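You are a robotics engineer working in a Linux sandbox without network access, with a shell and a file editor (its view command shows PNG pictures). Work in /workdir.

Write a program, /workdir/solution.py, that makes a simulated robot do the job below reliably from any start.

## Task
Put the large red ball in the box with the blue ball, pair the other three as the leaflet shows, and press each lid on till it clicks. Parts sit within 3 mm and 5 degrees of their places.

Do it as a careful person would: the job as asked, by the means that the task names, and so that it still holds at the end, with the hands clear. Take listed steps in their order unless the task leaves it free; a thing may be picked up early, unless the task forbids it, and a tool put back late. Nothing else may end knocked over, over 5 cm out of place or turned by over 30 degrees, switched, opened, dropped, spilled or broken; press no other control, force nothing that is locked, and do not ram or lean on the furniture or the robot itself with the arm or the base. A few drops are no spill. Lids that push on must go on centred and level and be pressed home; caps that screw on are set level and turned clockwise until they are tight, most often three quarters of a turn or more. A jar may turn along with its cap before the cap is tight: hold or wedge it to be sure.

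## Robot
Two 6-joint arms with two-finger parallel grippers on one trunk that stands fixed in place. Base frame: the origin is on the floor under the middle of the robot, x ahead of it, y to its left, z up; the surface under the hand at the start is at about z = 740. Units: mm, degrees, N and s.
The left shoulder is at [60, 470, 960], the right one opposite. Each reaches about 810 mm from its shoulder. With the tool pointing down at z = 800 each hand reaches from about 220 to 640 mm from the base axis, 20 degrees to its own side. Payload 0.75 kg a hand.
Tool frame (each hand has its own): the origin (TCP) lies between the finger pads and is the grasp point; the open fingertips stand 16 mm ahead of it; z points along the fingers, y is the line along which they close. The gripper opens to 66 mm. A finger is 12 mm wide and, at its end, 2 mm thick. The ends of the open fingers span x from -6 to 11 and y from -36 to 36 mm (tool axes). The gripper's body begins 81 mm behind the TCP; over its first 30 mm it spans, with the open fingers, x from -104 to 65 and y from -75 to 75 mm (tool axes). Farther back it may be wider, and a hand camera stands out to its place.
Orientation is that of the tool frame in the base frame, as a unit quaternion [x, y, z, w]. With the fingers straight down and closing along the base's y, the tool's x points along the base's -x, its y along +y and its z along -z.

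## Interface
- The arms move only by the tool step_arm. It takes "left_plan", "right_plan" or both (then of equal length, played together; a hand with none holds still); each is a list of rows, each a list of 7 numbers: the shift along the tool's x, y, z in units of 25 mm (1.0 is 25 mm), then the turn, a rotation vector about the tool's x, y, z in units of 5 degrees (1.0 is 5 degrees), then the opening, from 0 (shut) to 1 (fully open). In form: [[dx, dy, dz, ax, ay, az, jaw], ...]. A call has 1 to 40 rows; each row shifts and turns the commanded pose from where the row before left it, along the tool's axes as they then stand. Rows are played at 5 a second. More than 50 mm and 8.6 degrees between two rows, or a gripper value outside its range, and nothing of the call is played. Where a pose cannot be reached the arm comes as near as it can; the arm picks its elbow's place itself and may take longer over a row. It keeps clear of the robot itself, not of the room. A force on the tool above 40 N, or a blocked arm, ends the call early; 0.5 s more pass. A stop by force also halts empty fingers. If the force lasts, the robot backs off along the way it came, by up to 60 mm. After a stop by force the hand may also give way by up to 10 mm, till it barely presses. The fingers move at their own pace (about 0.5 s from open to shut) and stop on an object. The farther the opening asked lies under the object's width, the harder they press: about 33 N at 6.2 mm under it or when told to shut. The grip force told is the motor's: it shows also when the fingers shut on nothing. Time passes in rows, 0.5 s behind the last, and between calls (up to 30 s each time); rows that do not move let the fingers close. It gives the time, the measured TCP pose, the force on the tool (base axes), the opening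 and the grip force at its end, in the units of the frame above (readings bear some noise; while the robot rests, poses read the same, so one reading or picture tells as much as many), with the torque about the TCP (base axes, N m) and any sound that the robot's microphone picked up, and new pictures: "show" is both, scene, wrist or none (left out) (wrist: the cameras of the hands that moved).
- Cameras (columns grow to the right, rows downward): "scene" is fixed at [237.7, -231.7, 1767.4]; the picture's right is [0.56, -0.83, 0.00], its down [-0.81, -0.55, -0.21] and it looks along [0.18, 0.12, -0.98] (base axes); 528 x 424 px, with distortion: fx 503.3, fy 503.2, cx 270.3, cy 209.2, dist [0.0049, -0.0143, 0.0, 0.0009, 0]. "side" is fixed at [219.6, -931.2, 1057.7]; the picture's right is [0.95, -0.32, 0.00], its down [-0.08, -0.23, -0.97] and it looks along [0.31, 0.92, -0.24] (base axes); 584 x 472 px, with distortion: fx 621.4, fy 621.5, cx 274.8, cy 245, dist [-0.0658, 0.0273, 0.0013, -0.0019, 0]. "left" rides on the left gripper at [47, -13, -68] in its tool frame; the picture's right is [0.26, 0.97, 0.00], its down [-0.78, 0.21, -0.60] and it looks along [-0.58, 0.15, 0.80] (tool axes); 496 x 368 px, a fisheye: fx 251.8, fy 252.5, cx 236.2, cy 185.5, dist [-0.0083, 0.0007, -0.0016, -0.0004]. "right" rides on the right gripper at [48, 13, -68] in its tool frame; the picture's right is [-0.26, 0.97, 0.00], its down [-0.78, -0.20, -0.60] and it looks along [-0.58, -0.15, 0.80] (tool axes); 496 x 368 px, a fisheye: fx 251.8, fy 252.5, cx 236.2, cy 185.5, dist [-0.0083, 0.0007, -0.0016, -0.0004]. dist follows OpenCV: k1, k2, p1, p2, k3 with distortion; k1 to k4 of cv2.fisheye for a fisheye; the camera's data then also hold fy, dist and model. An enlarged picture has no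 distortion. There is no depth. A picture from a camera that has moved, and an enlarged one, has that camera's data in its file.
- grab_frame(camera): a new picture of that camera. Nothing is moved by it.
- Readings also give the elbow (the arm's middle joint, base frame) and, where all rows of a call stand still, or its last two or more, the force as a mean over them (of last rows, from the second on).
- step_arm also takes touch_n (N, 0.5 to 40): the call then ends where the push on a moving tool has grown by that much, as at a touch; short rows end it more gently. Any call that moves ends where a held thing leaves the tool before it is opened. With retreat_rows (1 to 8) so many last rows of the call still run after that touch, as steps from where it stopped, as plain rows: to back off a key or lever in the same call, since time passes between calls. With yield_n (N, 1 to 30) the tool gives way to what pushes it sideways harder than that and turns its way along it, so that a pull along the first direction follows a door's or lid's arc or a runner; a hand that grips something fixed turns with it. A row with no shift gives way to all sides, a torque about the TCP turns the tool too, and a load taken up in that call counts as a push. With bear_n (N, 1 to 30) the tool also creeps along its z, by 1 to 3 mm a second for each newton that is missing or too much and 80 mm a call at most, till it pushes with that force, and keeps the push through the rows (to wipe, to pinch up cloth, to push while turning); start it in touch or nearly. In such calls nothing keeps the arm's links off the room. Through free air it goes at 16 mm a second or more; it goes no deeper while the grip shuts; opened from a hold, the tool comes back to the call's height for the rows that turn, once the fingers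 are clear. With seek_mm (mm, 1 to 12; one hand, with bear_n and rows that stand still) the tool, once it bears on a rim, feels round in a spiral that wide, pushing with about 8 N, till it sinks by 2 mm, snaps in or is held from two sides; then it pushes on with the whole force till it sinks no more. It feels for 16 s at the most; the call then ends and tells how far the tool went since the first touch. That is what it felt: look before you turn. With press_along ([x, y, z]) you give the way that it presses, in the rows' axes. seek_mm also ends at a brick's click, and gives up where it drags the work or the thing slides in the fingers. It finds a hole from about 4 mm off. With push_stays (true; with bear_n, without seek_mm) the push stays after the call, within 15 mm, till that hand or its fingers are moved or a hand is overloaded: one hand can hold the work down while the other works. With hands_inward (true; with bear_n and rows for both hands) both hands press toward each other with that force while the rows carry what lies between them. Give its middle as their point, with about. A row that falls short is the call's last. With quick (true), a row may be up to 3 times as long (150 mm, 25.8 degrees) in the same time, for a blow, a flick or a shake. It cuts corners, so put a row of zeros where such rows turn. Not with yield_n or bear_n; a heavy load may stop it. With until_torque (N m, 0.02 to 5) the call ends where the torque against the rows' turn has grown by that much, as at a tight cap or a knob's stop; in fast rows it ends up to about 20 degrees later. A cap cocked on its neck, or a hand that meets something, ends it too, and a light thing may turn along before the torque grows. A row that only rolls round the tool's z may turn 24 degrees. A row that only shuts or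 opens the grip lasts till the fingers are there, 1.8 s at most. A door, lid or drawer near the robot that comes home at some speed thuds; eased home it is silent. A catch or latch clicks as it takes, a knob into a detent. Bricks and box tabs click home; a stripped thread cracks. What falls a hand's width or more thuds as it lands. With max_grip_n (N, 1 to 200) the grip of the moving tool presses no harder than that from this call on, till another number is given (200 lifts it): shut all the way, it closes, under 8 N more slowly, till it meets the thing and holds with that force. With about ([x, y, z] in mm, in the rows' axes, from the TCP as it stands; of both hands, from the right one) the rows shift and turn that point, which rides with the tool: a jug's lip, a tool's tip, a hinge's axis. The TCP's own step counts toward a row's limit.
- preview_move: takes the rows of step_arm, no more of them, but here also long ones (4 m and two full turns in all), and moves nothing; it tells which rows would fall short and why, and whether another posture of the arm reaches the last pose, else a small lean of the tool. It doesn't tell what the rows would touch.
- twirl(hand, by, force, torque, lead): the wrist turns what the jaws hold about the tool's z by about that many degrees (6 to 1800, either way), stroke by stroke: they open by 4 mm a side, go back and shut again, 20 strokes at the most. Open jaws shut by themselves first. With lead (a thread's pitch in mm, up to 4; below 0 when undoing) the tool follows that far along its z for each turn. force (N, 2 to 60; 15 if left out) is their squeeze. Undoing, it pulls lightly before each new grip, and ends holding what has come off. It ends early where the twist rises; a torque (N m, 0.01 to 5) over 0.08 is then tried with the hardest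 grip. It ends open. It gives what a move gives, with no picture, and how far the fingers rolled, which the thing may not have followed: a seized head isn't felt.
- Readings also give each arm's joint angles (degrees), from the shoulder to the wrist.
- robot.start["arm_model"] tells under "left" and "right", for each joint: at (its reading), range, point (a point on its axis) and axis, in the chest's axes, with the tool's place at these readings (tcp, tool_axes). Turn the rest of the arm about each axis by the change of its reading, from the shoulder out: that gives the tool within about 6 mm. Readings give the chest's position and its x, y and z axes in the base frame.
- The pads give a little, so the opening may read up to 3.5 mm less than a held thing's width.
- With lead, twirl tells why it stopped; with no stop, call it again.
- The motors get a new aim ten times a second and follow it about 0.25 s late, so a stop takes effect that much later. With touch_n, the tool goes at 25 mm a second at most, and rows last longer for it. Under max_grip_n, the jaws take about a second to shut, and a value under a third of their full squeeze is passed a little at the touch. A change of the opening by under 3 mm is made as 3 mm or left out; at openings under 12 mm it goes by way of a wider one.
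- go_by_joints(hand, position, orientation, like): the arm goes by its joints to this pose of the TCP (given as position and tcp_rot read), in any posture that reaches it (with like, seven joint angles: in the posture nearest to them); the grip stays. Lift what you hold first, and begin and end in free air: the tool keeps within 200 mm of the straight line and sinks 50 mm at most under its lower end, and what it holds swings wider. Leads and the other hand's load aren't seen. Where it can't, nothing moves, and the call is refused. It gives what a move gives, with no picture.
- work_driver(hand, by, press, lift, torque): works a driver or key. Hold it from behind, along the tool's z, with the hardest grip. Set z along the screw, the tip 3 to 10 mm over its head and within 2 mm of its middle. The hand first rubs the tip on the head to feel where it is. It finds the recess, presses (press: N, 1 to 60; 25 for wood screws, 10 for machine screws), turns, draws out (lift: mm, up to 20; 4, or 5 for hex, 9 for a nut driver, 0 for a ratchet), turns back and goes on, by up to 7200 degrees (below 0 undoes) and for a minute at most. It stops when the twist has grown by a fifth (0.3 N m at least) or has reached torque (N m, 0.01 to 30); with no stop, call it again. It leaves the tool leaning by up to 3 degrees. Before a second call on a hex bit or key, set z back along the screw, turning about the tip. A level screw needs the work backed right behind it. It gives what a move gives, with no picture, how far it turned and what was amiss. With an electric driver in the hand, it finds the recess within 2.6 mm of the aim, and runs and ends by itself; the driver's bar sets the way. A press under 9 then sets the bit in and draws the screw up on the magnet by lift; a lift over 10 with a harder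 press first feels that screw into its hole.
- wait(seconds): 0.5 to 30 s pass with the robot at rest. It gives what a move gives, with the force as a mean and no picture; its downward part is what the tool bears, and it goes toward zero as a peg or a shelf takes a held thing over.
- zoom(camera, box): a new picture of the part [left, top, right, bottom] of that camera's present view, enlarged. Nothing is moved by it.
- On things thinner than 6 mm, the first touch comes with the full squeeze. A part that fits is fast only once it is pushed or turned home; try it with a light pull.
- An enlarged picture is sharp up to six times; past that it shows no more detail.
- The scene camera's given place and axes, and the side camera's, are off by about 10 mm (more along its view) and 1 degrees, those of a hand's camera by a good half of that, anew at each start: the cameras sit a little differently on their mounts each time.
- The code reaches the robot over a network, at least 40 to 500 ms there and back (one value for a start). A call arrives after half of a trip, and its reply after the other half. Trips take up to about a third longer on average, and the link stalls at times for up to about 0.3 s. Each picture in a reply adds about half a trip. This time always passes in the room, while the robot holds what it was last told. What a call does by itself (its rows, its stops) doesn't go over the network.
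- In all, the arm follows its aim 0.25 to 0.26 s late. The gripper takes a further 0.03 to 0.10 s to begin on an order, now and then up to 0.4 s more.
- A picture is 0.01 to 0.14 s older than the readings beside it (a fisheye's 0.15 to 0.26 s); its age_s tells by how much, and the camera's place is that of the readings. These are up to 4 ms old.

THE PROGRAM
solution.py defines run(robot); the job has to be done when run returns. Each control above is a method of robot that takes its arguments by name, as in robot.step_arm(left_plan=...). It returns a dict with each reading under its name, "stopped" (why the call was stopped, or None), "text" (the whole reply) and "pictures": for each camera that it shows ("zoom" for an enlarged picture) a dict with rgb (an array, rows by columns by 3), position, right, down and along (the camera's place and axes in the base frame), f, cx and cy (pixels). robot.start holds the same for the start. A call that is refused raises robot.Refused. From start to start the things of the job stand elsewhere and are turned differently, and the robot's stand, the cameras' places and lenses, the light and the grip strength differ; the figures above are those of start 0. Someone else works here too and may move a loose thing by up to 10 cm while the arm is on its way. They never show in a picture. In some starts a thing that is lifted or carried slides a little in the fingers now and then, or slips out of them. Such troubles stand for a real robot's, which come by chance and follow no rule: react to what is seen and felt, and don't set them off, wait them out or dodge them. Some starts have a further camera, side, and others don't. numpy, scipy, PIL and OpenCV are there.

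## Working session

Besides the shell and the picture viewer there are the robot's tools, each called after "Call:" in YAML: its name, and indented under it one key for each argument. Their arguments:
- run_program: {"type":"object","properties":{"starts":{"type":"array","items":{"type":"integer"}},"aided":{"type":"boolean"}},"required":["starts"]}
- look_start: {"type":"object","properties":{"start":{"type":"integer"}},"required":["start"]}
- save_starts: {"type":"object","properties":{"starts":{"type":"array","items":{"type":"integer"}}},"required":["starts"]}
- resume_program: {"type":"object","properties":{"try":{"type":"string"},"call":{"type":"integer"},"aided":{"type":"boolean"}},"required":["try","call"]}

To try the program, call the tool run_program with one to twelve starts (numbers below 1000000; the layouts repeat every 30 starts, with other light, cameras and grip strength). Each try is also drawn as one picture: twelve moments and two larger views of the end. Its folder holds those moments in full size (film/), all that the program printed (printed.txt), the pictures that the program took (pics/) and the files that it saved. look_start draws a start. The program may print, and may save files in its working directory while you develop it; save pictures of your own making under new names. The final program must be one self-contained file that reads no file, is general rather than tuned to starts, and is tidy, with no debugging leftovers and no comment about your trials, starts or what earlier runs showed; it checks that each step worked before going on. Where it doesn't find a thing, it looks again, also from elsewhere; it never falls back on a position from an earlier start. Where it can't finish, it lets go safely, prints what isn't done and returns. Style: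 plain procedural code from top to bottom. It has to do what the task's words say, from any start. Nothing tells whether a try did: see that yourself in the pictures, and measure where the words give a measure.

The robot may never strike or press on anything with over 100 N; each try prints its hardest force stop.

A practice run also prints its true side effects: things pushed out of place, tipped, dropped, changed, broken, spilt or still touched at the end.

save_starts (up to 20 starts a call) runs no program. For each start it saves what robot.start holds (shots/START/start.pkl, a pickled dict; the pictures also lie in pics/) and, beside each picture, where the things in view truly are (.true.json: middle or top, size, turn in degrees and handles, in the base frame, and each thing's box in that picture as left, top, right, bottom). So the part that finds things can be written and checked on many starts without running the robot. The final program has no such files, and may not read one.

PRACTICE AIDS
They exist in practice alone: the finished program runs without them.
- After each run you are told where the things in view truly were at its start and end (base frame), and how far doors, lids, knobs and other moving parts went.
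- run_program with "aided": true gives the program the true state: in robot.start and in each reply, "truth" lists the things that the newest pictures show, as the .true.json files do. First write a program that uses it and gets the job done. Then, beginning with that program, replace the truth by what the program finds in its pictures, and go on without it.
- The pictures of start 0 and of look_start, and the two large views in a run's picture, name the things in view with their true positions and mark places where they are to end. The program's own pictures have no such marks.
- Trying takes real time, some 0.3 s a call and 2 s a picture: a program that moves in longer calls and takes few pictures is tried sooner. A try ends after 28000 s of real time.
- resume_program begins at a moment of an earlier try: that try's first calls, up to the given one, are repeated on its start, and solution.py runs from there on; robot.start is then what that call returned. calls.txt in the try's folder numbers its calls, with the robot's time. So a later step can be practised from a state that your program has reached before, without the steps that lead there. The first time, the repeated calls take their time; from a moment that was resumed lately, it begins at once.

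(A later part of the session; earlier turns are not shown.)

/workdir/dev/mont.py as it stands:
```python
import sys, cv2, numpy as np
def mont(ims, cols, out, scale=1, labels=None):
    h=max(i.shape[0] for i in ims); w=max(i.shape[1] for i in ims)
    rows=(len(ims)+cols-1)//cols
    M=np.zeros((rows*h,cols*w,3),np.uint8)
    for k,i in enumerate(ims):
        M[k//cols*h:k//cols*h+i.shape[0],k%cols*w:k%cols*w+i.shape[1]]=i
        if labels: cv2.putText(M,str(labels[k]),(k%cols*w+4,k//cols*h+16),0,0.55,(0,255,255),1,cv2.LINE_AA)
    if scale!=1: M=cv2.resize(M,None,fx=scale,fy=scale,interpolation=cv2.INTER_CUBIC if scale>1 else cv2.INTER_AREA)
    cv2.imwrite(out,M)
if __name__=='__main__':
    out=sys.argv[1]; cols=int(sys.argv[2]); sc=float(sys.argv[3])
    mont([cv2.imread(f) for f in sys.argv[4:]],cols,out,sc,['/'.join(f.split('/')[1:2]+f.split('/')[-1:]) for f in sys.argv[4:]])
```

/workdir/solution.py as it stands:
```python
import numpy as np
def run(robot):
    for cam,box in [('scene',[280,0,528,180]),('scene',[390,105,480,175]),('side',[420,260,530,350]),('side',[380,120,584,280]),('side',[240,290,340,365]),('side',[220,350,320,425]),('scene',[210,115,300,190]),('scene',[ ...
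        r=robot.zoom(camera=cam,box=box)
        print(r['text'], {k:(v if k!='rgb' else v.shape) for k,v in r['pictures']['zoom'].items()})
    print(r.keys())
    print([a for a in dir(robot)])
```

View /workdir/tmp/a.png

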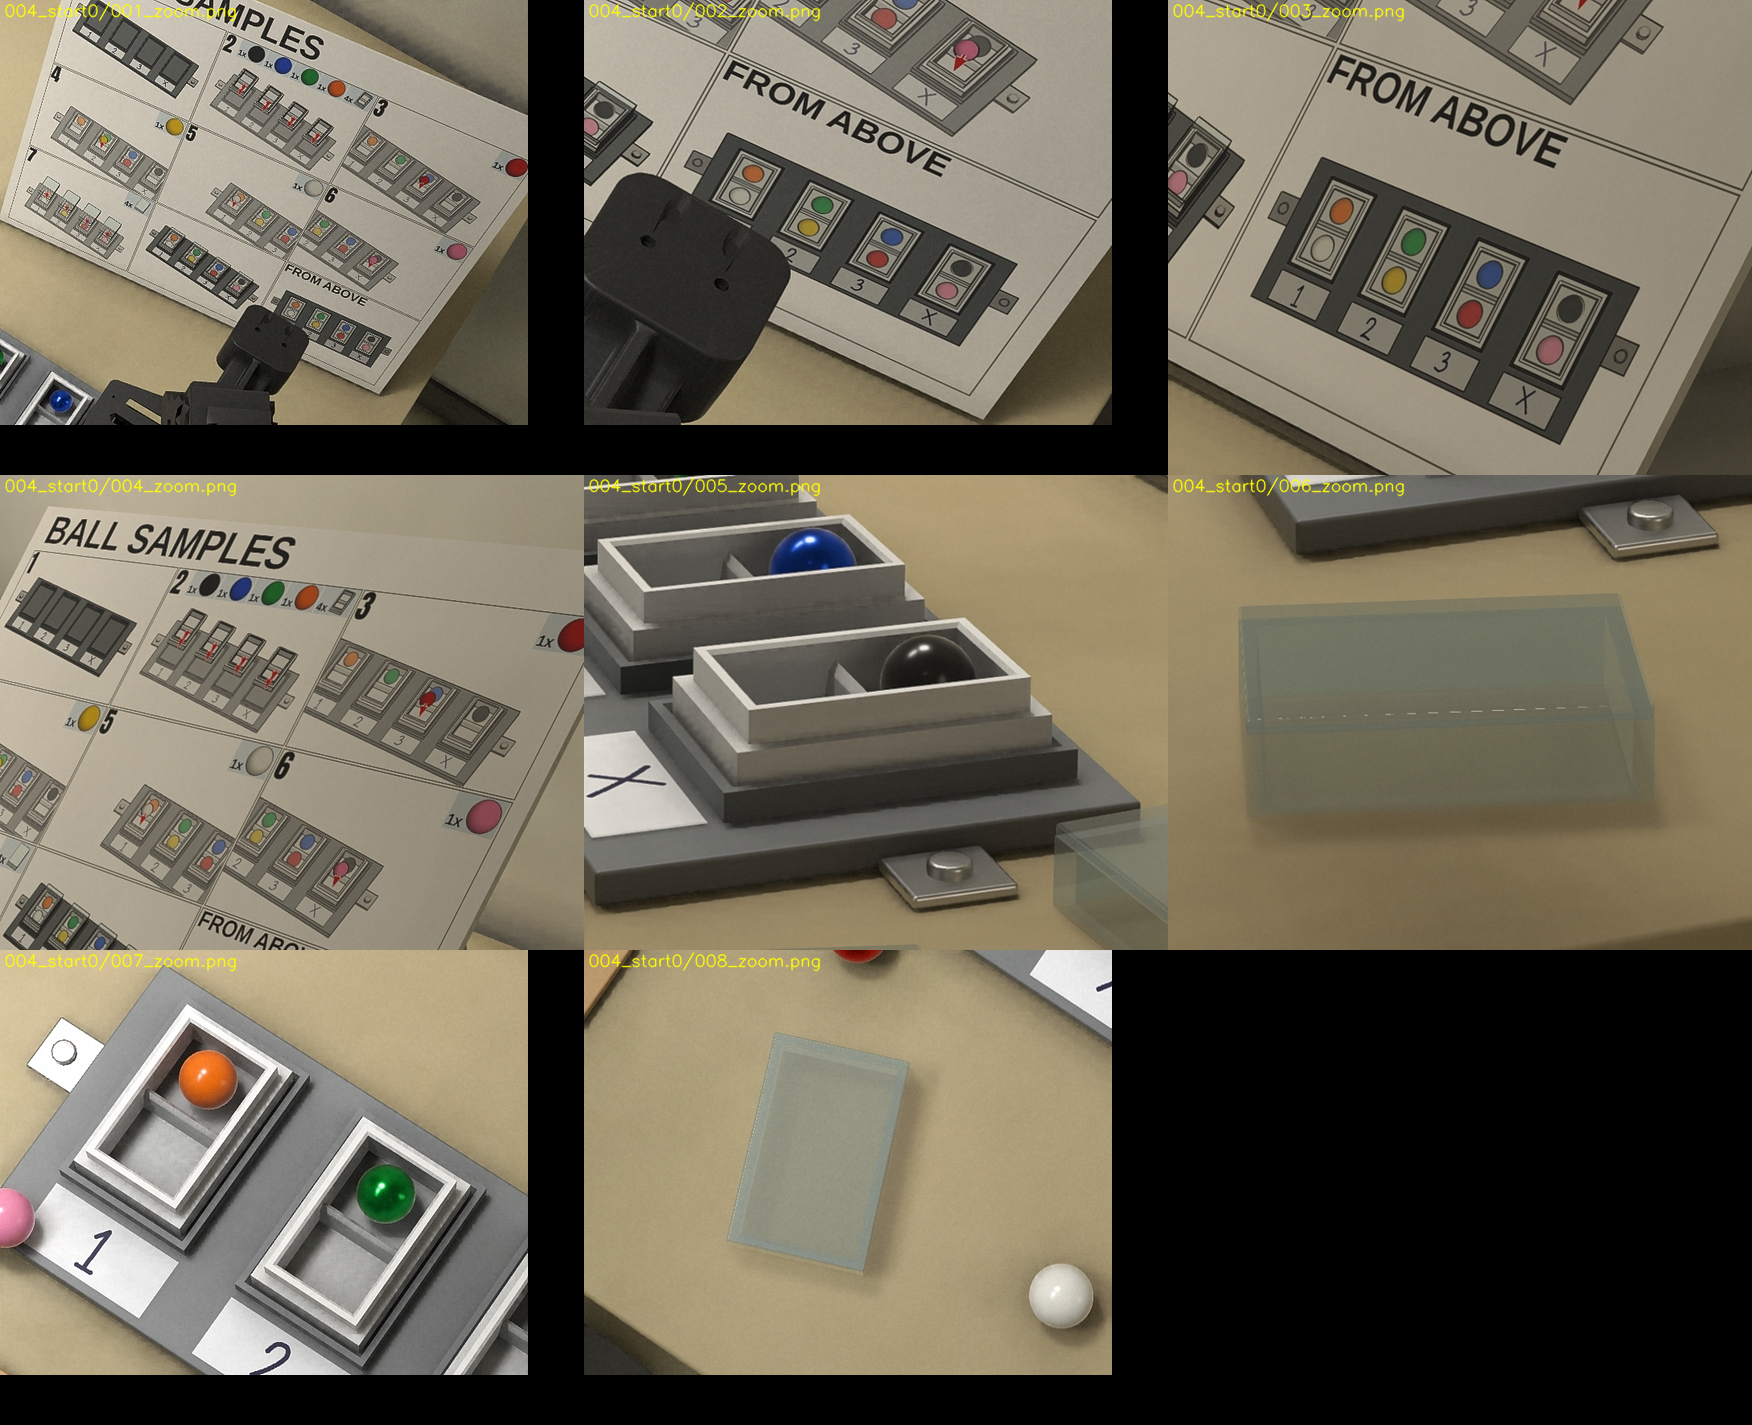

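```bash
cd /workdir; cat > dev/exp_base.py <<'E'
import numpy as np, pickle, time
from scipy.spatial.transform import Rotation as Rot
LOG=[]
def rec(tag,r,**kw):
    d={k:v for k,v in r.items()}
    d['tag']=tag; d.update(kw); LOG.append(d); return r
def dump():
    pickle.dump(LOG,open('log.pkl','wb'))
def pose(r,h): return np.array(r[h+'_position'],float), Rot.from_quat(r[h+'_tcp_rot']).as_matrix()
DOWN=np.diag([-1.,1,-1])
def ori(yaw,lean=0,lean_dir=0):
    a=np.radians(lean_dir)
    ax=np.array([np.sin(a),-np.cos(a),0])
    return Rot.from_rotvec(ax*np.radians(lean)).as_matrix()@Rot.from_euler('z',yaw,degrees=True).as_matrix()@DOWN
def rows(p0,R0,p1,R1,jaw,step=30,turn=8):
    rv=Rot.from_matrix(R0.T@R1).as_rotvec()
    n=int(max(1,np.ceil(np.linalg.norm(p1-p0)/step),np.ceil(np.degrees(np.linalg.norm(rv))/turn)))
    out=[];R=R0
    for i in range(n):
        out.append([*(R.T@(p1-p0)/n/25),*(np.degrees(rv)/n/5),jaw]); R=R@Rot.from_rotvec(rv/n).as_matrix()
    return [[float(x) for x in r] for r in out]
CMD={}
def init(robot):
    for h in('left','right'): CMD[h]=pose(robot.start,h)
    rec('start',robot.start)
def go(robot,h,p,R,jaw=1,tag='',step=30,turn=8,hold=0,**kw):
    p=np.array(p,float)
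    r=robot.step_arm(**{h+'_plan':rows(*CMD[h],p,R,jaw,step,turn)+[[0,0,0,0,0,0,jaw]]*hold},**kw)
    CMD[h]=(p,R)
    pm,Rm=pose(r,h)
    print(tag,'t',r['time'],'cmd',p.round(1),'err',(pm-p).round(1),np.degrees(Rot.from_matrix(Rm@R.T).as_rotvec()).round(1),'F',r[h+'_ft_force'],'w',r[h+'_gripper_width'],r[h+'_grasp_force'],r[h+'_joint angles'],r['stopped'] or '')
    return rec(tag,r,cmd=(p,R),hand=h)
E
cat dev/exp_base.py - > solution.py <<'E'
def run(robot):
    init(robot); h='right'
    t0=time.time()
    p,R=CMD[h]
    for i in range(3): r=go(robot,h,p,R,tag='zero')
    print(r['text'])
    go(robot,'left',[300,350,1000],ori(0))
    go(robot,h,[440,-150,880],ori(0),show='wrist')
    go(robot,h,[470,-130,820],ori(0),jaw=0,hold=3,show='wrist')
    r=rec('zoom',robot.zoom(camera=h,box=[150,50,350,200])); print({k:v for k,v in r['pictures']['zoom'].items() if k!='rgb'})
    go(robot,h,[470,-130,820],ori(0,30),jaw=0.33,show='both')
    go(robot,h,[450,-130,870],ori(-90,0),jaw=0.7,show='both')
    go(robot,h,[450,-130,870],ori(-180,0),jaw=1,show='wrist')
    go(robot,h,[470,-130,820],ori(-180,15),jaw=1,show='wrist')
    go(robot,h,[470,-130,820],ori(-180,30),jaw=0.7,show='both')
    rec('side',robot.grab_frame(camera='side'))
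    R=ori(-180,30);p=np.array([470,-130,820.])
    for ax in range(3):
        for d in [1,1,1,1,2,2,-1,-1,-1,-1,-2,-2]:
            p=p.copy();p[ax]+=d
            r=go(robot,h,p,R,jaw=.7)
    print(robot.preview_move(right_plan=rows(p,R,np.array([560,30,780.]),R,1,1000))['text'])
    print(time.time()-t0)
    dump()
E
```

```text
(no output)
```

Call:
run_program:
  starts: [0]
  aided: true

```text
start 0: the program ran to its end; ended at 46 s after 50 calls; force stops 0; side effects: none; picture: runs/005_start0/film.png
truly, at the start (base frame, mm): sample box middle [485.0, 30.0, 759.0], turned -90.0 degrees; large ball middle [502.0, 30.0, 763.0], turned -90.0 degrees; sample box middle [485.0, -50.0, 759.0], turned -90.0 degrees; large ball middle [502.0, -50.0, 763.0], turned -90.0 degrees; sample box middle [485.0, -130.0, 759.0], turned -90.0 degrees; large ball middle [502.0, -130.0, 763.0], turned -90.0 degrees; sample box middle [485.0, -210.0, 759.0], turned -90.0 degrees; large ball middle [502.0, -210.0, 763.0], turned -90.0 degrees; large ball middle [326.0, -252.0, 751.0], turned 107.0 degrees; large ball middle [266.0, -34.0, 751.0], turned -162.0 degrees; large ball middle [393.0, -124.0, 751.0], turned -92.0 degrees; large ball middle [416.0, 63.0, 759.0], turned 115.0 degrees; box lid middle [492.0, 176.0, 749.0], turned -94.0 degrees; box lid middle [320.0, -156.0, 749.0], turned -69.0 degrees; box lid middle [413.0, -344.0, 749.0], turned 77.0 degrees; box lid middle [529.0, -318.0, 749.0], turned 5.0 degrees
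truly, at the end (base frame, mm): sample box middle [485.0, 30.0, 759.0], turned -90.0 degrees; large ball middle [502.0, 30.0, 763.0], turned -90.0 degrees; sample box middle [485.0, -50.0, 759.0], turned -90.0 degrees; large ball middle [502.0, -50.0, 763.0], turned -90.0 degrees; sample box middle [485.0, -130.0, 759.0], turned -90.0 degrees; large ball middle [502.0, -130.0, 763.0], turned -90.0 degrees; sample box middle [485.0, -210.0, 759.0], turned -90.0 degrees; large ball middle [502.0, -210.0, 763.0], turned -90.0 degrees; large ball middle [326.0, -252.0, 751.0], turned 107.0 degrees; large ball middle [266.0, -34.0, 751.0], turned -162.0 degrees; large ball middle [393.0, -124.0, 751.0], turned -92.0 degrees; large ball middle [416.0, 63.0, 759.0], turned 115.0 degrees; box lid middle [492.0, 176.0, 749.0], turned -94.0 degrees; box lid middle [320.0, -156.0, 749.0], turned -69.0 degrees; box lid middle [413.0, -344.0, 749.0], turned 77.0 degrees; box lid middle [529.0, -318.0, 749.0], turned 5.0 degrees
.4, 20.9, 169.8] 
 t 33.8 cmd [ 470. -125.  820.] err [-9.7 10.5 -6.5] [-0.3  0.9 45.4] F [-0.1, 1.1, -1.4] w 46.0 0.0 [40.7, 32.2, 0.0, 98.1, 6.6, 20.9, 169.8] 
 t 34.6 cmd [ 470. -126.  820.] err [-9.9 11.8 -6.3] [-0.4  0.9 45.6] F [0.5, 1.4, -1.7] w 46.0 0.0 [40.7, 32.2, 0.0, 98.1, 6.9, 20.9, 169.3] 
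 t 35.4 cmd [ 470. -128.  820.] err [-9.1 13.2 -6.4] [-0.3  1.1 45.6] F [0.3, 1.8, -1.9] w 46.0 0.1 [40.6, 32.2, 0.0, 98.1, 7.2, 20.9, 168.9] 
 t 36.2 cmd [ 470. -130.  820.] err [-7.6 13.5 -6.1] [-0.3  1.1 45.6] F [1.3, 1.6, -1.0] w 46.0 0.0 [40.3, 32.1, 0.0, 98.1, 7.6, 21.0, 168.2] 
 t 37.0 cmd [ 470. -130.  821.] err [-7.6 13.5 -6.9] [-0.3  1.1 45.6] F [1.2, 2.1, -1.7] w 46.0 0.0 [40.3, 32.1, 0.0, 98.1, 7.7, 21.0, 168.2] 
 t 37.8 cmd [ 470. -130.  822.] err [-7.3 12.9 -7.9] [-0.3  1.  45.7] F [2.2, 1.8, -1.6] w 46.0 0.1 [40.2, 32.1, 0.0, 98.1, 7.8, 21.1, 168.0] 
 t 38.6 cmd [ 470. -130.  823.] err [-7.9 12.5 -9. ] [-0.4  1.3 45.7] F [0.8, 0.3, -1.6] w 46.0 0.0 [40.2, 32.1, 0.0, 98.1, 7.8, 21.3, 168.0] 
 t 39.4 cmd [ 470. -130.  824.] err [-7.7 12.8 -7.5] [-0.3  1.  45.8] F [0.9, 1.2, -1.9] w 46.0 0.0 [40.2, 31.8, 0.0, 98.1, 7.6, 21.5, 168.0] 
 t 40.2 cmd [ 470. -130.  826.] err [-8.1 11.9 -9.6] [-0.5  1.4 45.8] F [-0.1, -0.1, -1.6] w 46.0 0.0 [40.2, 31.8, 0.0, 98.1, 7.6, 21.8, 168.0] 
 t 41.0 cmd [ 470. -130.  828.] err [-8.4 12.  -9.2] [-0.5  1.4 46. ] F [0.1, 0.9, -2.0] w 46.0 0.2 [40.2, 31.4, 0.0, 98.1, 7.5, 22.1, 168.0] 
 t 41.8 cmd [ 470. -130.  827.] err [-8.3 12.  -8. ] [-0.5  1.4 46. ] F [0.8, 0.0, -1.5] w 46.0 0.1 [40.2, 31.4, 0.0, 98.1, 7.5, 22.1, 168.0] 
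 t 42.5 cmd [ 470. -130.  826.] err [-7.6 12.2 -6.5] [-0.5  1.1 45.9] F [0.0, 0.7, -0.8] w 46.0 0.0 [40.2, 31.4, 0.0, 98.1, 7.5, 22.0, 168.0] 
 t 43.3 cmd [ 470. -130.  825.] err [-7.5 12.3 -5.4] [-0.5  1.1 45.9] F [-0.1, 0.3, -0.3] w 46.0 0.1 [40.2, 31.4, 0.0, 98.1, 7.5, 22.0, 168.0] 
 t 44.1 cmd [ 470. -130.  824.] err [-7.1 12.5 -4. ] [-0.3  1.  45.8] F [0.4, 0.6, -0.9] w 46.0 0.1 [40.2, 31.4, 0.0, 98.0, 7.5, 21.8, 168.0] 
 t 44.9 cmd [ 470. -130.  822.] err [-6.2 13.2 -1.4] [-0.3  0.7 45.7] F [0.2, -0.3, 0.5] w 46.0 0.1 [40.2, 31.4, 0.0, 98.0, 7.6, 21.5, 168.0] 
 t 45.7 cmd [ 470. -130.  820.] err [-5.5 13.7  1.1] [-0.2  0.3 45.6] F [-0.4, 0.1, 0.2] w 46.0 0.0 [40.2, 31.4, 0.0, 98.0, 7.6, 21.2, 168.0] 
right hand would fall short: row 1 (row 1: joint 6 at its end (1 is at the shoulder); short by 143.0 mm and 1.0 degrees; another posture of the arm reaches the last pose)
26.458887338638306
```

```bash
cd /workdir; d=$(ls -d runs/* | tail -1); ls $d $d/pics; cat $d/printed.txt;  python3 dev/mont.py tmp/a.png 4 1 $(ls $d/pics/*.png | grep -v /000)
```

```text
runs/005_start0:
calls.txt
film
film.png
log.pkl
pics
printed.txt
solution.py

runs/005_start0/pics:
000_left.json
000_left.png
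000_right.json
000_right.png
000_scene.json
000_scene.png
000_side.json
000_side.png
005_right.json
005_right.png
007_right.json
007_right.png
008_zoom.json
008_zoom.png
009_right.json
009_right.png
009_scene.json
009_scene.png
010_right.json
010_right.png
010_scene.json
010_scene.png
011_right.json
011_right.png
012_right.json
012_right.png
013_right.json
013_right.png
013_scene.json
013_scene.png
014_side.json
014_side.png
zero t 0.8 cmd [ 427.5 -257.5  976.3] err [0.1 0.1 0. ] [ 0.  -0.1  0. ] F [0.3, 0.7, 0.4] w 66.0 0.1 [30.0, 14.9, 0.0, 86.4, 0.0, 79.9, 29.8] 
zero t 1.6 cmd [ 427.5 -257.5  976.3] err [0.1 0.1 0. ] [ 0.  -0.1  0. ] F [1.3, -0.1, 0.4] w 66.0 0.2 [30.0, 14.9, 0.0, 86.4, 0.0, 79.9, 29.8] 
zero t 2.4 cmd [ 427.5 -257.5  976.3] err [0.1 0.  0. ] [ 0.  -0.1  0. ] F [1.4, 0.4, -0.3] w 66.0 0.1 [30.0, 14.9, 0.0, 86.4, 0.0, 79.9, 29.8] 
time: 2.4
left_position: [334.9, 113.4, 1042.5]
left_tcp_rot: [0.003, 1.0, 0.009, -0.008]
left_ft_force: [-0.2, 0.7, -0.3]
left_mean force: [-0.3, 0.53, -0.14]
left_ft_torque: [0.02, -0.02, 0.04]
left_gripper_width: 66.0
left_grasp_force: 0.1
left_joint angles: [52.3, 19.4, 0.0, 67.1, 0.1, 94.9, 52.0]
left_elbow: [155.0, 347.0, 1223.2]
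right_position: [427.6, -257.5, 976.3]
right_tcp_rot: [-0.002, 1.0, -0.005, -0.008]
right_ft_force: [1.4, 0.4, -0.3]
right_mean force: [0.76, 0.11, -0.17]
right_ft_torque: [-0.04, 0.02, 0.01]
right_gripper_width: 66.0
right_grasp_force: 0.1
right_joint angles: [30.0, 14.9, 0.0, 86.4, 0.0, 79.9, 29.8]
right_elbow: [176.2, -403.2, 1234.9]
right joints allow a turn about the tool's z of: [140.0, -200.0]
chest position: [0.0, -0.1, 959.8]
chest axes: [[1.0, 0.0, 0.0], [0.0, 1.0, 0.0], [0.0, 0.0, 1.0]]
 t 4.7 cmd [ 300.  350. 1000.] err [ 0.4 -2.6 -0.4] [-0.2  0.1  0.3] F [2.0, -0.9, 0.9] w 66.0 0.1 [26.9, -15.4, 0.0, 118.1, 0.2, 77.4, 27.1] 
 t 6.3 cmd [ 440. -150.  880.] err [-1.2 -3.7  0.9] [-0.3  0.3  0. ] F [-2.3, -2.0, -0.4] w 66.0 0.0 [39.9, 32.7, 0.0, 76.7, 0.0, 71.1, 39.8] 
 t 8.2 cmd [ 470. -130.  820.] err [-2.7 -0.5  0.4] [-0.3  0.1  0. ] F [-3.7, -3.4, -0.1] w 0.0 25.5 [39.9, 44.5, 0.0, 67.4, -0.2, 68.4, 39.8] 
{'position': array([ 421. , -117.4,  887.6]), 'right': array([ 0.2556,  0.9668, -0.0053]), 'down': array([ 0.7768, -0.202 ,  0.5964]), 'along': array([ 0.5755, -0.1566, -0.8026]), 'f': 523.9, 'cx': 208.9, 'cy': 401.8, 'age_s': 0.211}
 t 9.7 cmd [ 470. -130.  820.] err [ 0.9 -2.3 -8.9] [-1.   0.8 -0.4] F [2.2, 2.1, -1.4] w 22.1 0.1 [47.4, 36.1, 0.0, 91.2, -36.4, 38.7, 73.5] 
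 t 12.8 cmd [ 450. -130.  870.] err [-2.1  0.  -3.3] [-1.1  0.1  0.8] F [-2.0, -1.6, -0.7] w 46.0 0.1 [41.5, 38.3, 0.0, 69.6, -0.7, 72.7, 130.8] 
 t 14.9 cmd [ 450. -130.  870.] err [-0.8 -0.5 -2.6] [-0.4  0.6 46.2] F [0.4, -0.6, -0.2] w 66.0 0.0 [41.1, 38.3, 0.0, 69.5, -0.1, 72.8, 175.0] 
 t 15.9 cmd [ 470. -130.  820.] err [-7.6 13.4 -8.8] [-0.7  1.3 45.6] F [1.9, 2.1, -1.8] w 66.0 0.1 [40.9, 37.9, 0.0, 83.1, 1.4, 45.4, 174.5] 
 t 17.0 cmd [ 470. -130.  820.] err [-6.8 14.7 -7.4] [-0.4  1.2 45.7] F [2.4, 2.0, -0.3] w 46.0 0.1 [40.3, 32.5, 0.0, 97.6, 7.5, 21.4, 168.3] 
 t 18.0 cmd [ 471. -130.  820.] err [-7.8 14.7 -7.2] [-0.3  1.1 45.6] F [-0.8, 1.0, -1.1] w 46.0 0.1 [40.3, 32.5, 0.0, 97.7, 7.6, 21.1, 168.3] 
 t 18.8 cmd [ 472. -130.  820.] err [-8.8 14.7 -7.1] [-0.3  1.1 45.6] F [0.1, 1.2, -0.6] w 46.0 0.1 [40.3, 32.4, 0.0, 97.7, 7.6, 21.1, 168.3] 
 t 19.6 cmd [ 473. -130.  820.] err [-9.9 14.5 -7. ] [-0.3  1.1 45.6] F [-1.5, 0.3, -1.5] w 46.0 0.0 [40.3, 32.4, 0.0, 97.7, 7.6, 21.2, 168.3] 
 t 20.4 cmd [ 474. -130.  820.] err [-9.6 15.3 -5.3] [-0.2  1.  45.8] F [-1.1, -1.0, -1.3] w 46.0 0.1 [40.3, 32.4, 0.0, 97.4, 7.5, 21.4, 168.3] 
 t 21.2 cmd [ 476. -130.  820.] err [-10.   16.7  -3.2] [-0.2  0.7 45.8] F [-1.8, -1.9, 0.0] w 46.0 0.1 [40.3, 32.4, 0.0, 96.9, 7.5, 21.6, 168.3] 
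 t 22.0 cmd [ 478. -130.  820.] err [-10.6  17.9  -1.3] [-0.2  0.5 45.8] F [-1.8, -1.4, 0.8] w 46.0 0.0 [40.3, 32.4, 0.0, 96.5, 7.4, 21.9, 168.3] 
 t 22.8 cmd [ 477. -130.  820.] err [-9.5 18.  -1.2] [-0.2  0.5 45.8] F [-1.2, -2.3, 0.3] w 46.0 0.1 [40.3, 32.4, 0.0, 96.5, 7.4, 21.9, 168.3] 
 t 23.5 cmd [ 476. -130.  820.] err [-8.4 18.  -1.1] [-0.2  0.5 45.8] F [0.2, 0.4, 0.6] w 46.0 0.0 [40.3, 32.4, 0.0, 96.5, 7.4, 21.9, 168.3] 
 t 24.3 cmd [ 475. -130.  820.] err [-7.1 18.2 -0.9] [-0.2  0.4 45.8] F [0.3, 1.1, -0.1] w 46.0 0.0 [40.3, 32.4, 0.0, 96.5, 7.4, 21.8, 168.3] 
 t 25.1 cmd [ 474. -130.  820.] err [-6.2 18.  -0.9] [-0.2  0.4 45.7] F [1.4, 0.8, 1.2] w 46.0 0.0 [40.3, 32.4, 0.0, 96.5, 7.5, 21.7, 168.3] 
 t 25.9 cmd [ 472. -130.  820.] err [-5.9 16.6 -3.5] [-0.2  0.6 45.6] F [1.6, 1.0, -0.9] w 46.0 0.1 [40.3, 32.4, 0.0, 97.1, 7.5, 21.4, 168.3] 
 t 26.7 cmd [ 470. -130.  820.] err [-5.5 14.9 -5.6] [-0.2  0.9 45.6] F [1.3, 1.2, -0.8] w 46.0 0.0 [40.3, 32.4, 0.0, 97.5, 7.6, 21.2, 168.2] 
 t 27.5 cmd [ 470. -129.  820.] err [-5.7 13.7 -5.6] [-0.2  0.9 45.6] F [2.5, 2.9, -1.1] w 46.0 0.0 [40.3, 32.4, 0.0, 97.5, 7.6, 21.2, 168.2] 
 t 28.3 cmd [ 470. -128.  820.] err [-6.3 11.9 -6.6] [-0.3  1.  45.6] F [2.8, 2.5, -1.2] w 46.0 0.0 [40.3, 32.4, 0.0, 97.8, 7.5, 21.1, 168.2] 
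 t 29.1 cmd [ 470. -127.  820.] err [-6.2 10.5 -6.7] [-0.4  0.9 45.5] F [2.3, 1.4, -0.7] w 46.0 0.1 [40.3, 32.4, 0.0, 97.8, 7.2, 21.0, 168.6] 
 t 29.9 cmd [ 470. -126.  820.] err [-6.2  9.4 -6.6] [-0.4  0.9 45.5] F [2.7, 2.1, -1.1] w 46.0 0.1 [40.3, 32.3, 0.0, 97.9, 7.1, 21.0, 168.8] 
 t 30.7 cmd [ 470. -124.  820.] err [-8.2  8.2 -6.9] [-0.5  1.1 45.5] F [2.9, 2.2, -0.9] w 46.0 0.0 [40.5, 32.3, 0.0, 98.0, 6.7, 20.9, 169.3] 
 t 31.5 cmd [ 470. -122.  820.] err [-9.4  7.4 -6.8] [-0.4  0.9 45.5] F [2.6, 2.1, -1.3] w 46.0 0.0 [40.7, 32.2, 0.0, 98.1, 6.4, 20.9, 169.8] 
 t 32.2 cmd [ 470. -123.  820.] err [-9.4  8.4 -6.7] [-0.4  0.9 45.5] F [2.8, 2.0, -1.3] w 46.0 0.1 [40.7, 32.2, 0.0, 98.1, 6.4, 20.9, 169.8] 
 t 33.0 cmd [ 470. -124.  820.] err [-9.5  9.4 -6.6] [-0.4  0.9 45.5] F [1.4, 1.6, -1.5] w 46.0 0.1 [40.7, 32.2, 0.0, 98.1, 6.4, 20.9, 169.8] 
 t 33.8 cmd [ 470. -125.  820.] err [-9.7 10.5 -6.5] [-0.3  0.9 45.4] F [-0.1, 1.1, -1.4] w 46.0 0.0 [40.7, 32.2, 0.0, 98.1, 6.6, 20.9, 169.8] 
 t 34.6 cmd [ 470. -126.  820.] err [-9.9 11.8 -6.3] [-0.4  0.9 45.6] F [0.5, 1.4, -1.7] w 46.0 0.0 [40.7, 32.2, 0.0, 98.1, 6.9, 20.9, 169.3] 
 t 35.4 cmd [ 470. -128.  820.] err [-9.1 13.2 -6.4] [-0.3  1.1 45.6] F [0.3, 1.8, -1.9] w 46.0 0.1 [40.6, 32.2, 0.0, 98.1, 7.2, 20.9, 168.9] 
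 t 36.2 cmd [ 470. -130.  820.] err [-7.6 13.5 -6.1] [-0.3  1.1 45.6] F [1.3, 1.6, -1.0] w 46.0 0.0 [40.3, 32.1, 0.0, 98.1, 7.6, 21.0, 168.2] 
 t 37.0 cmd [ 470. -130.  821.] err [-7.6 13.5 -6.9] [-0.3  1.1 45.6] F [1.2, 2.1, -1.7] w 46.0 0.0 [40.3, 32.1, 0.0, 98.1, 7.7, 21.0, 168.2] 
 t 37.8 cmd [ 470. -130.  822.] err [-7.3 12.9 -7.9] [-0.3  1.  45.7] F [2.2, 1.8, -1.6] w 46.0 0.1 [40.2, 32.1, 0.0, 98.1, 7.8, 21.1, 168.0] 
 t 38.6 cmd [ 470. -130.  823.] err [-7.9 12.5 -9. ] [-0.4  1.3 45.7] F [0.8, 0.3, -1.6] w 46.0 0.0 [40.2, 32.1, 0.0, 98.1, 7.8, 21.3, 168.0] 
 t 39.4 cmd [ 470. -130.  824.] err [-7.7 12.8 -7.5] [-0.3  1.  45.8] F [0.9, 1.2, -1.9] w 46.0 0.0 [40.2, 31.8, 0.0, 98.1, 7.6, 21.5, 168.0] 
 t 40.2 cmd [ 470. -130.  826.] err [-8.1 11.9 -9.6] [-0.5  1.4 45.8] F [-0.1, -0.1, -1.6] w 46.0 0.0 [40.2, 31.8, 0.0, 98.1, 7.6, 21.8, 168.0] 
 t 41.0 cmd [ 470. -130.  828.] err [-8.4 12.  -9.2] [-0.5  1.4 46. ] F [0.1, 0.9, -2.0] w 46.0 0.2 [40.2, 31.4, 0.0, 98.1, 7.5, 22.1, 168.0] 
 t 41.8 cmd [ 470. -130.  827.] err [-8.3 12.  -8. ] [-0.5  1.4 46. ] F [0.8, 0.0, -1.5] w 46.0 0.1 [40.2, 31.4, 0.0, 98.1, 7.5, 22.1, 168.0] 
 t 42.5 cmd [ 470. -130.  826.] err [-7.6 12.2 -6.5] [-0.5  1.1 45.9] F [0.0, 0.7, -0.8] w 46.0 0.0 [40.2, 31.4, 0.0, 98.1, 7.5, 22.0, 168.0] 
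 t 43.3 cmd [ 470. -130.  825.] err [-7.5 12.3 -5.4] [-0.5  1.1 45.9] F [-0.1, 0.3, -0.3] w 46.0 0.1 [40.2, 31.4, 0.0, 98.1, 7.5, 22.0, 168.0] 
 t 44.1 cmd [ 470. -130.  824.] err [-7.1 12.5 -4. ] [-0.3  1.  45.8] F [0.4, 0.6, -0.9] w 46.0 0.1 [40.2, 31.4, 0.0, 98.0, 7.5, 21.8, 168.0] 
 t 44.9 cmd [ 470. -130.  822.] err [-6.2 13.2 -1.4] [-0.3  0.7 45.7] F [0.2, -0.3, 0.5] w 46.0 0.1 [40.2, 31.4, 0.0, 98.0, 7.6, 21.5, 168.0] 
 t 45.7 cmd [ 470. -130.  820.] err [-5.5 13.7  1.1] [-0.2  0.3 45.6] F [-0.4, 0.1, 0.2] w 46.0 0.0 [40.2, 31.4, 0.0, 98.0, 7.6, 21.2, 168.0] 
right hand would fall short: row 1 (row 1: joint 6 at its end (1 is at the shoulder); short by 143.0 mm and 1.0 degrees; another posture of the arm reaches the last pose)
26.458887338638306
```

View /workdir/tmp/a.png

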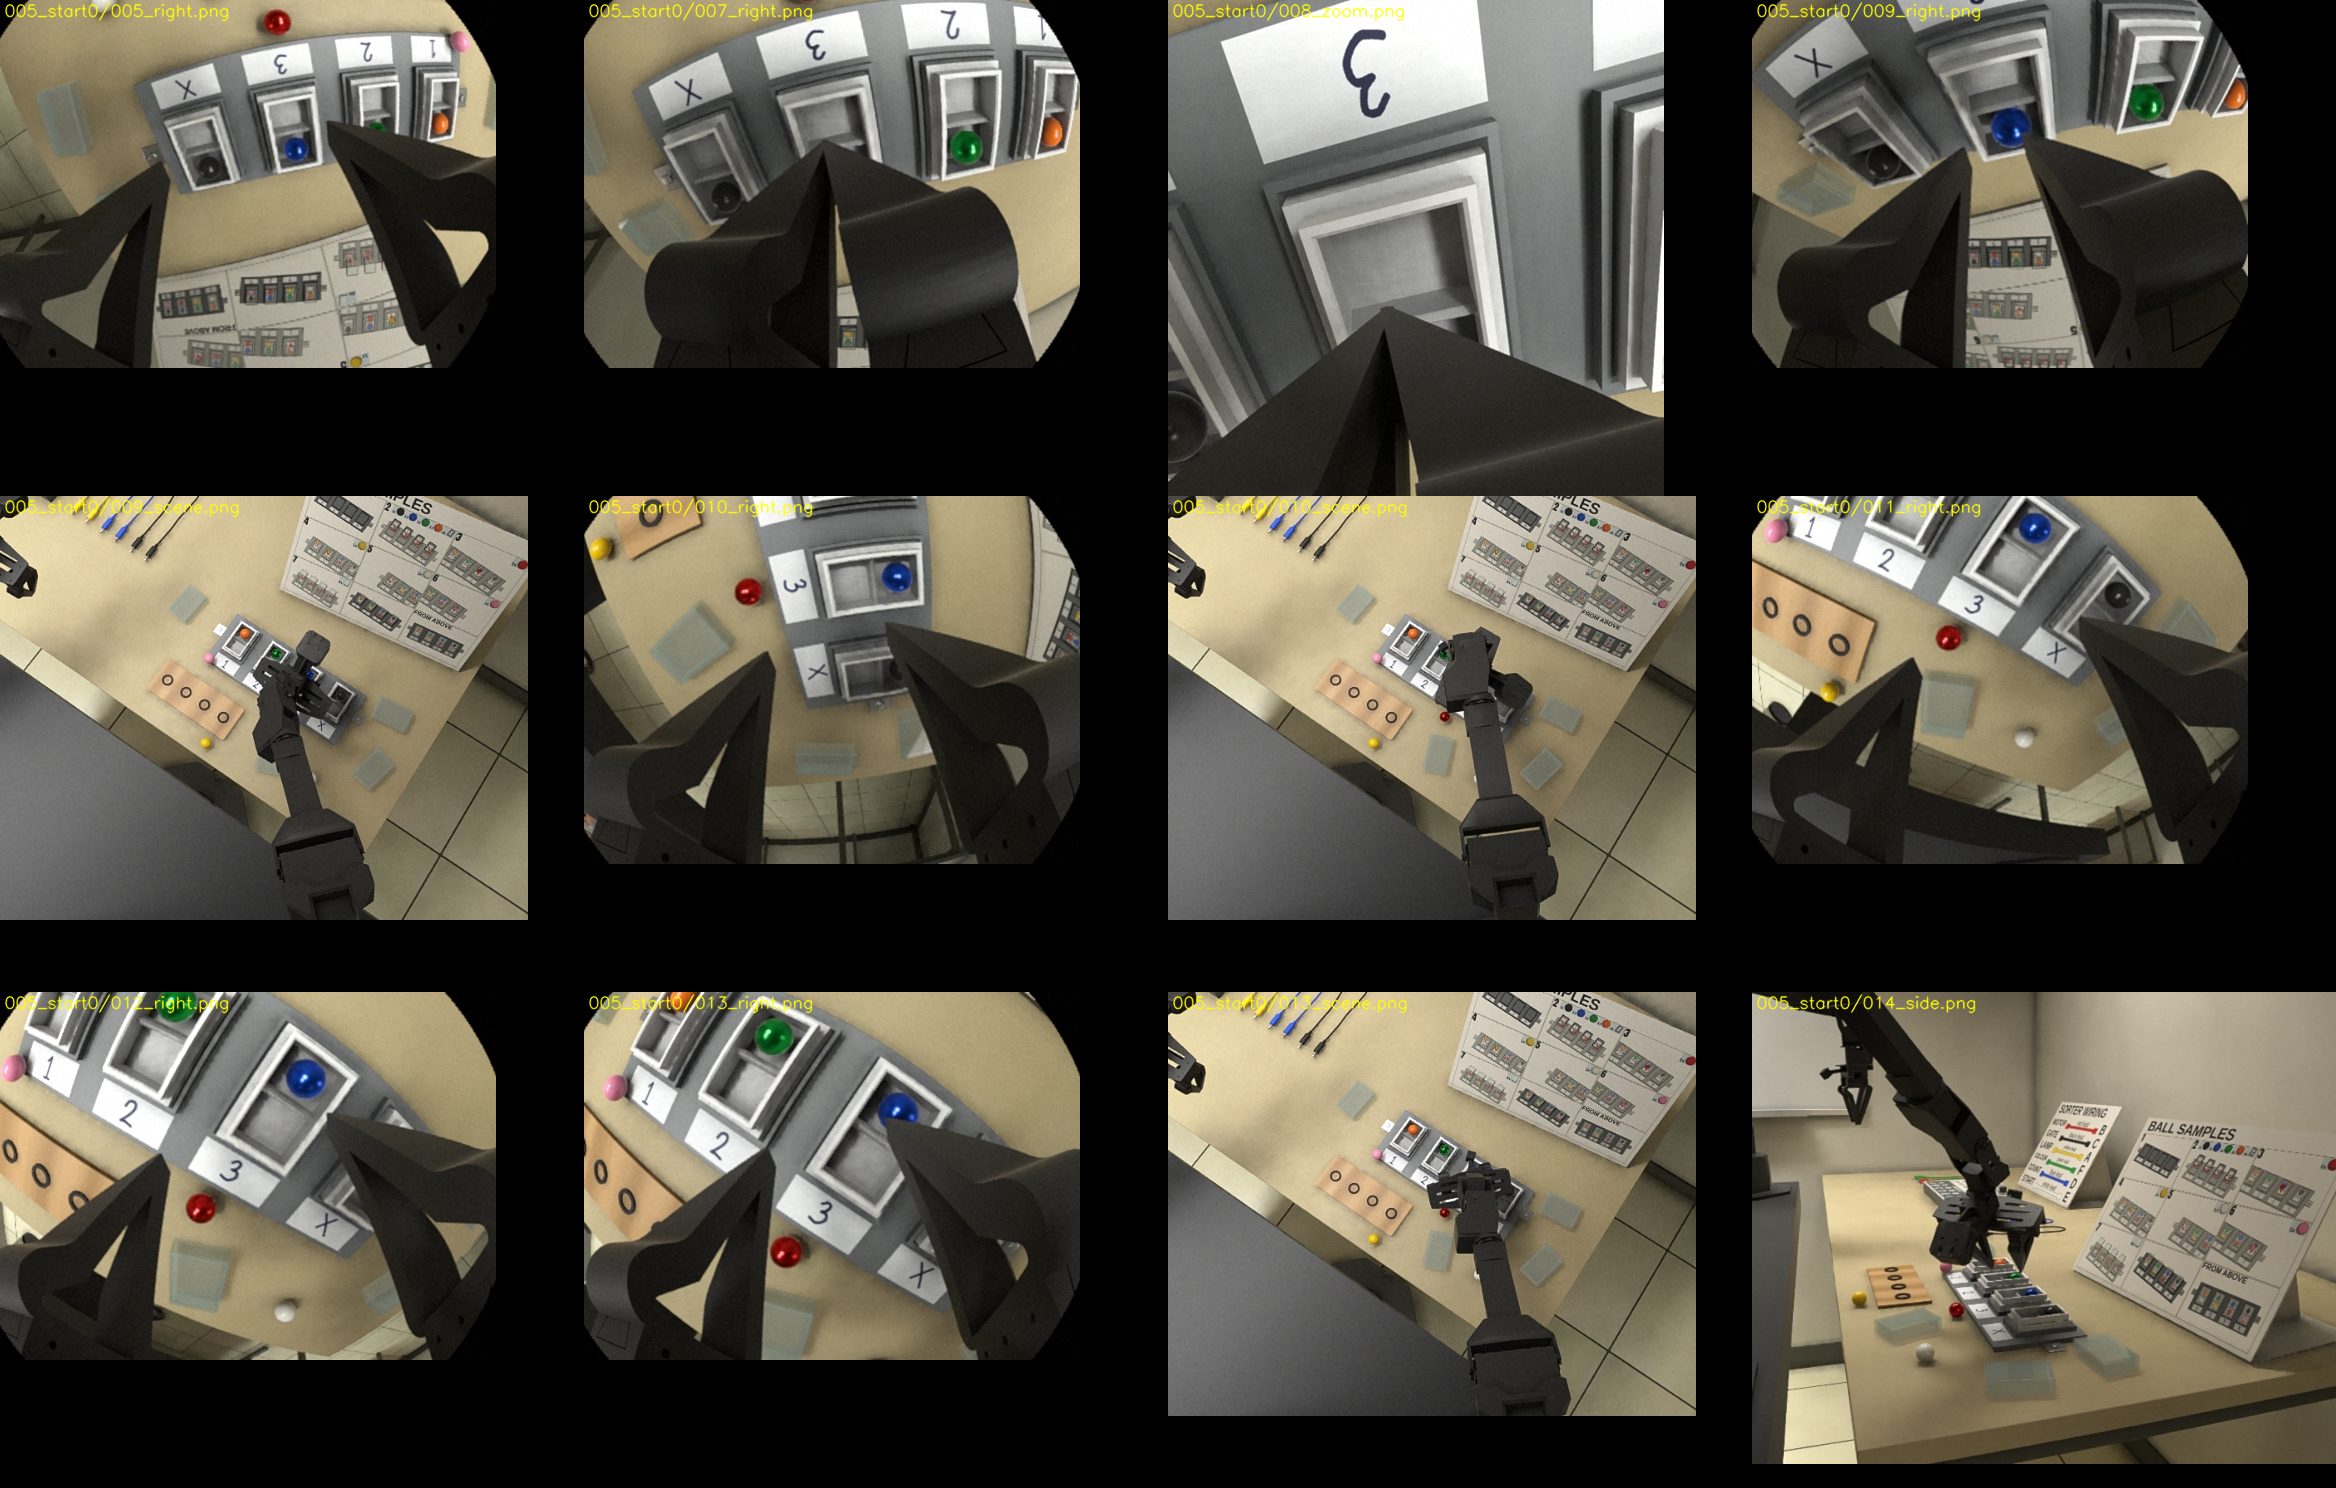

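```bash
cd /workdir; cat > dev/geo.py <<'E'
import numpy as np, cv2, json, pickle
from scipy.spatial.transform import Rotation as Rot
from scipy.ndimage import map_coordinates
from scipy.optimize import least_squares
def load(f):
    d=json.load(open(f+'.json')); d['rgb']=cv2.imread(f+'.png')[:,:,::-1].copy(); return d
def camT(p):
    T=np.eye(4); T[:3,:3]=Rot.from_matrix(np.array([p['right'],p['down'],p['along']]).T).as_matrix(); T[:3,3]=p['position']; return T
def proj(p,Q):
    f,fy=p['f'],p.get('fy',p['f']); m=p.get('model')
    if m=='fisheye':
        r=np.hypot(Q[...,0],Q[...,1])+1e-9; t=np.arctan2(r,Q[...,2]); k=p['dist']; t2=t*t
        s=t*(1+t2*(k[0]+t2*(k[1]+t2*(k[2]+t2*k[3]))))/r; x,y=Q[...,0]*s,Q[...,1]*s
    else:
        x,y=Q[...,0]/Q[...,2],Q[...,1]/Q[...,2]
        if m=='radial':
            k1,k2,p1,p2,k3=p['dist']; r2=x*x+y*y; g=1+r2*(k1+r2*(k2+r2*k3))
            x,y=x*g+2*p1*x*y+p2*(r2+2*x*x),y*g+p1*(r2+2*y*y)+2*p2*x*y
    return np.stack([p['cx']+f*x,p['cy']+fy*y],-1)
def toc(T,P): return (P-T[:3,3])@T[:3,:3]
def rect(cx,cy,hx,hy,z):
    c=np.array([[cx-hx,cy-hy,z],[cx+hx,cy-hy,z],[cx+hx,cy+hy,z],[cx-hx,cy+hy,z]]); return [(c[i],c[(i+1)%4]) for i in range(4)]
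def posts(cx,cy,hx,hy,z0,z1): return [(np.array([cx+a*hx,cy+b*hy,z0]),np.array([cx+a*hx,cy+b*hy,z1])) for a in(-1,1) for b in(-1,1)]
def pert(T,x,c):
    R=Rot.from_rotvec(np.radians(x[3:6])).as_matrix(); U=np.eye(4); U[:3,:3]=R@T[:3,:3]; U[:3,3]=R@(T[:3,3]-c)+c+x[:3]; return U
E
cat > dev/g1.py <<'E'
from geo import *
R='/workdir/runs/004_start0/pics/'
a=load(R+'005_zoom'); b=load(R+'007_zoom')
for n,p in (('a',a),('b',b)):
    im=cv2.resize(p['rgb'][:,:,::-1],None,fx=2,fy=2,interpolation=cv2.INTER_CUBIC)
    cv2.imwrite(f'/workdir/tmp/{n}.png',im)
E
cd dev; python3 g1.py; cd ..; python3 dev/mont.py tmp/c.png 2 1 tmp/a.png tmp/b.png
```

```text
(no output)
```

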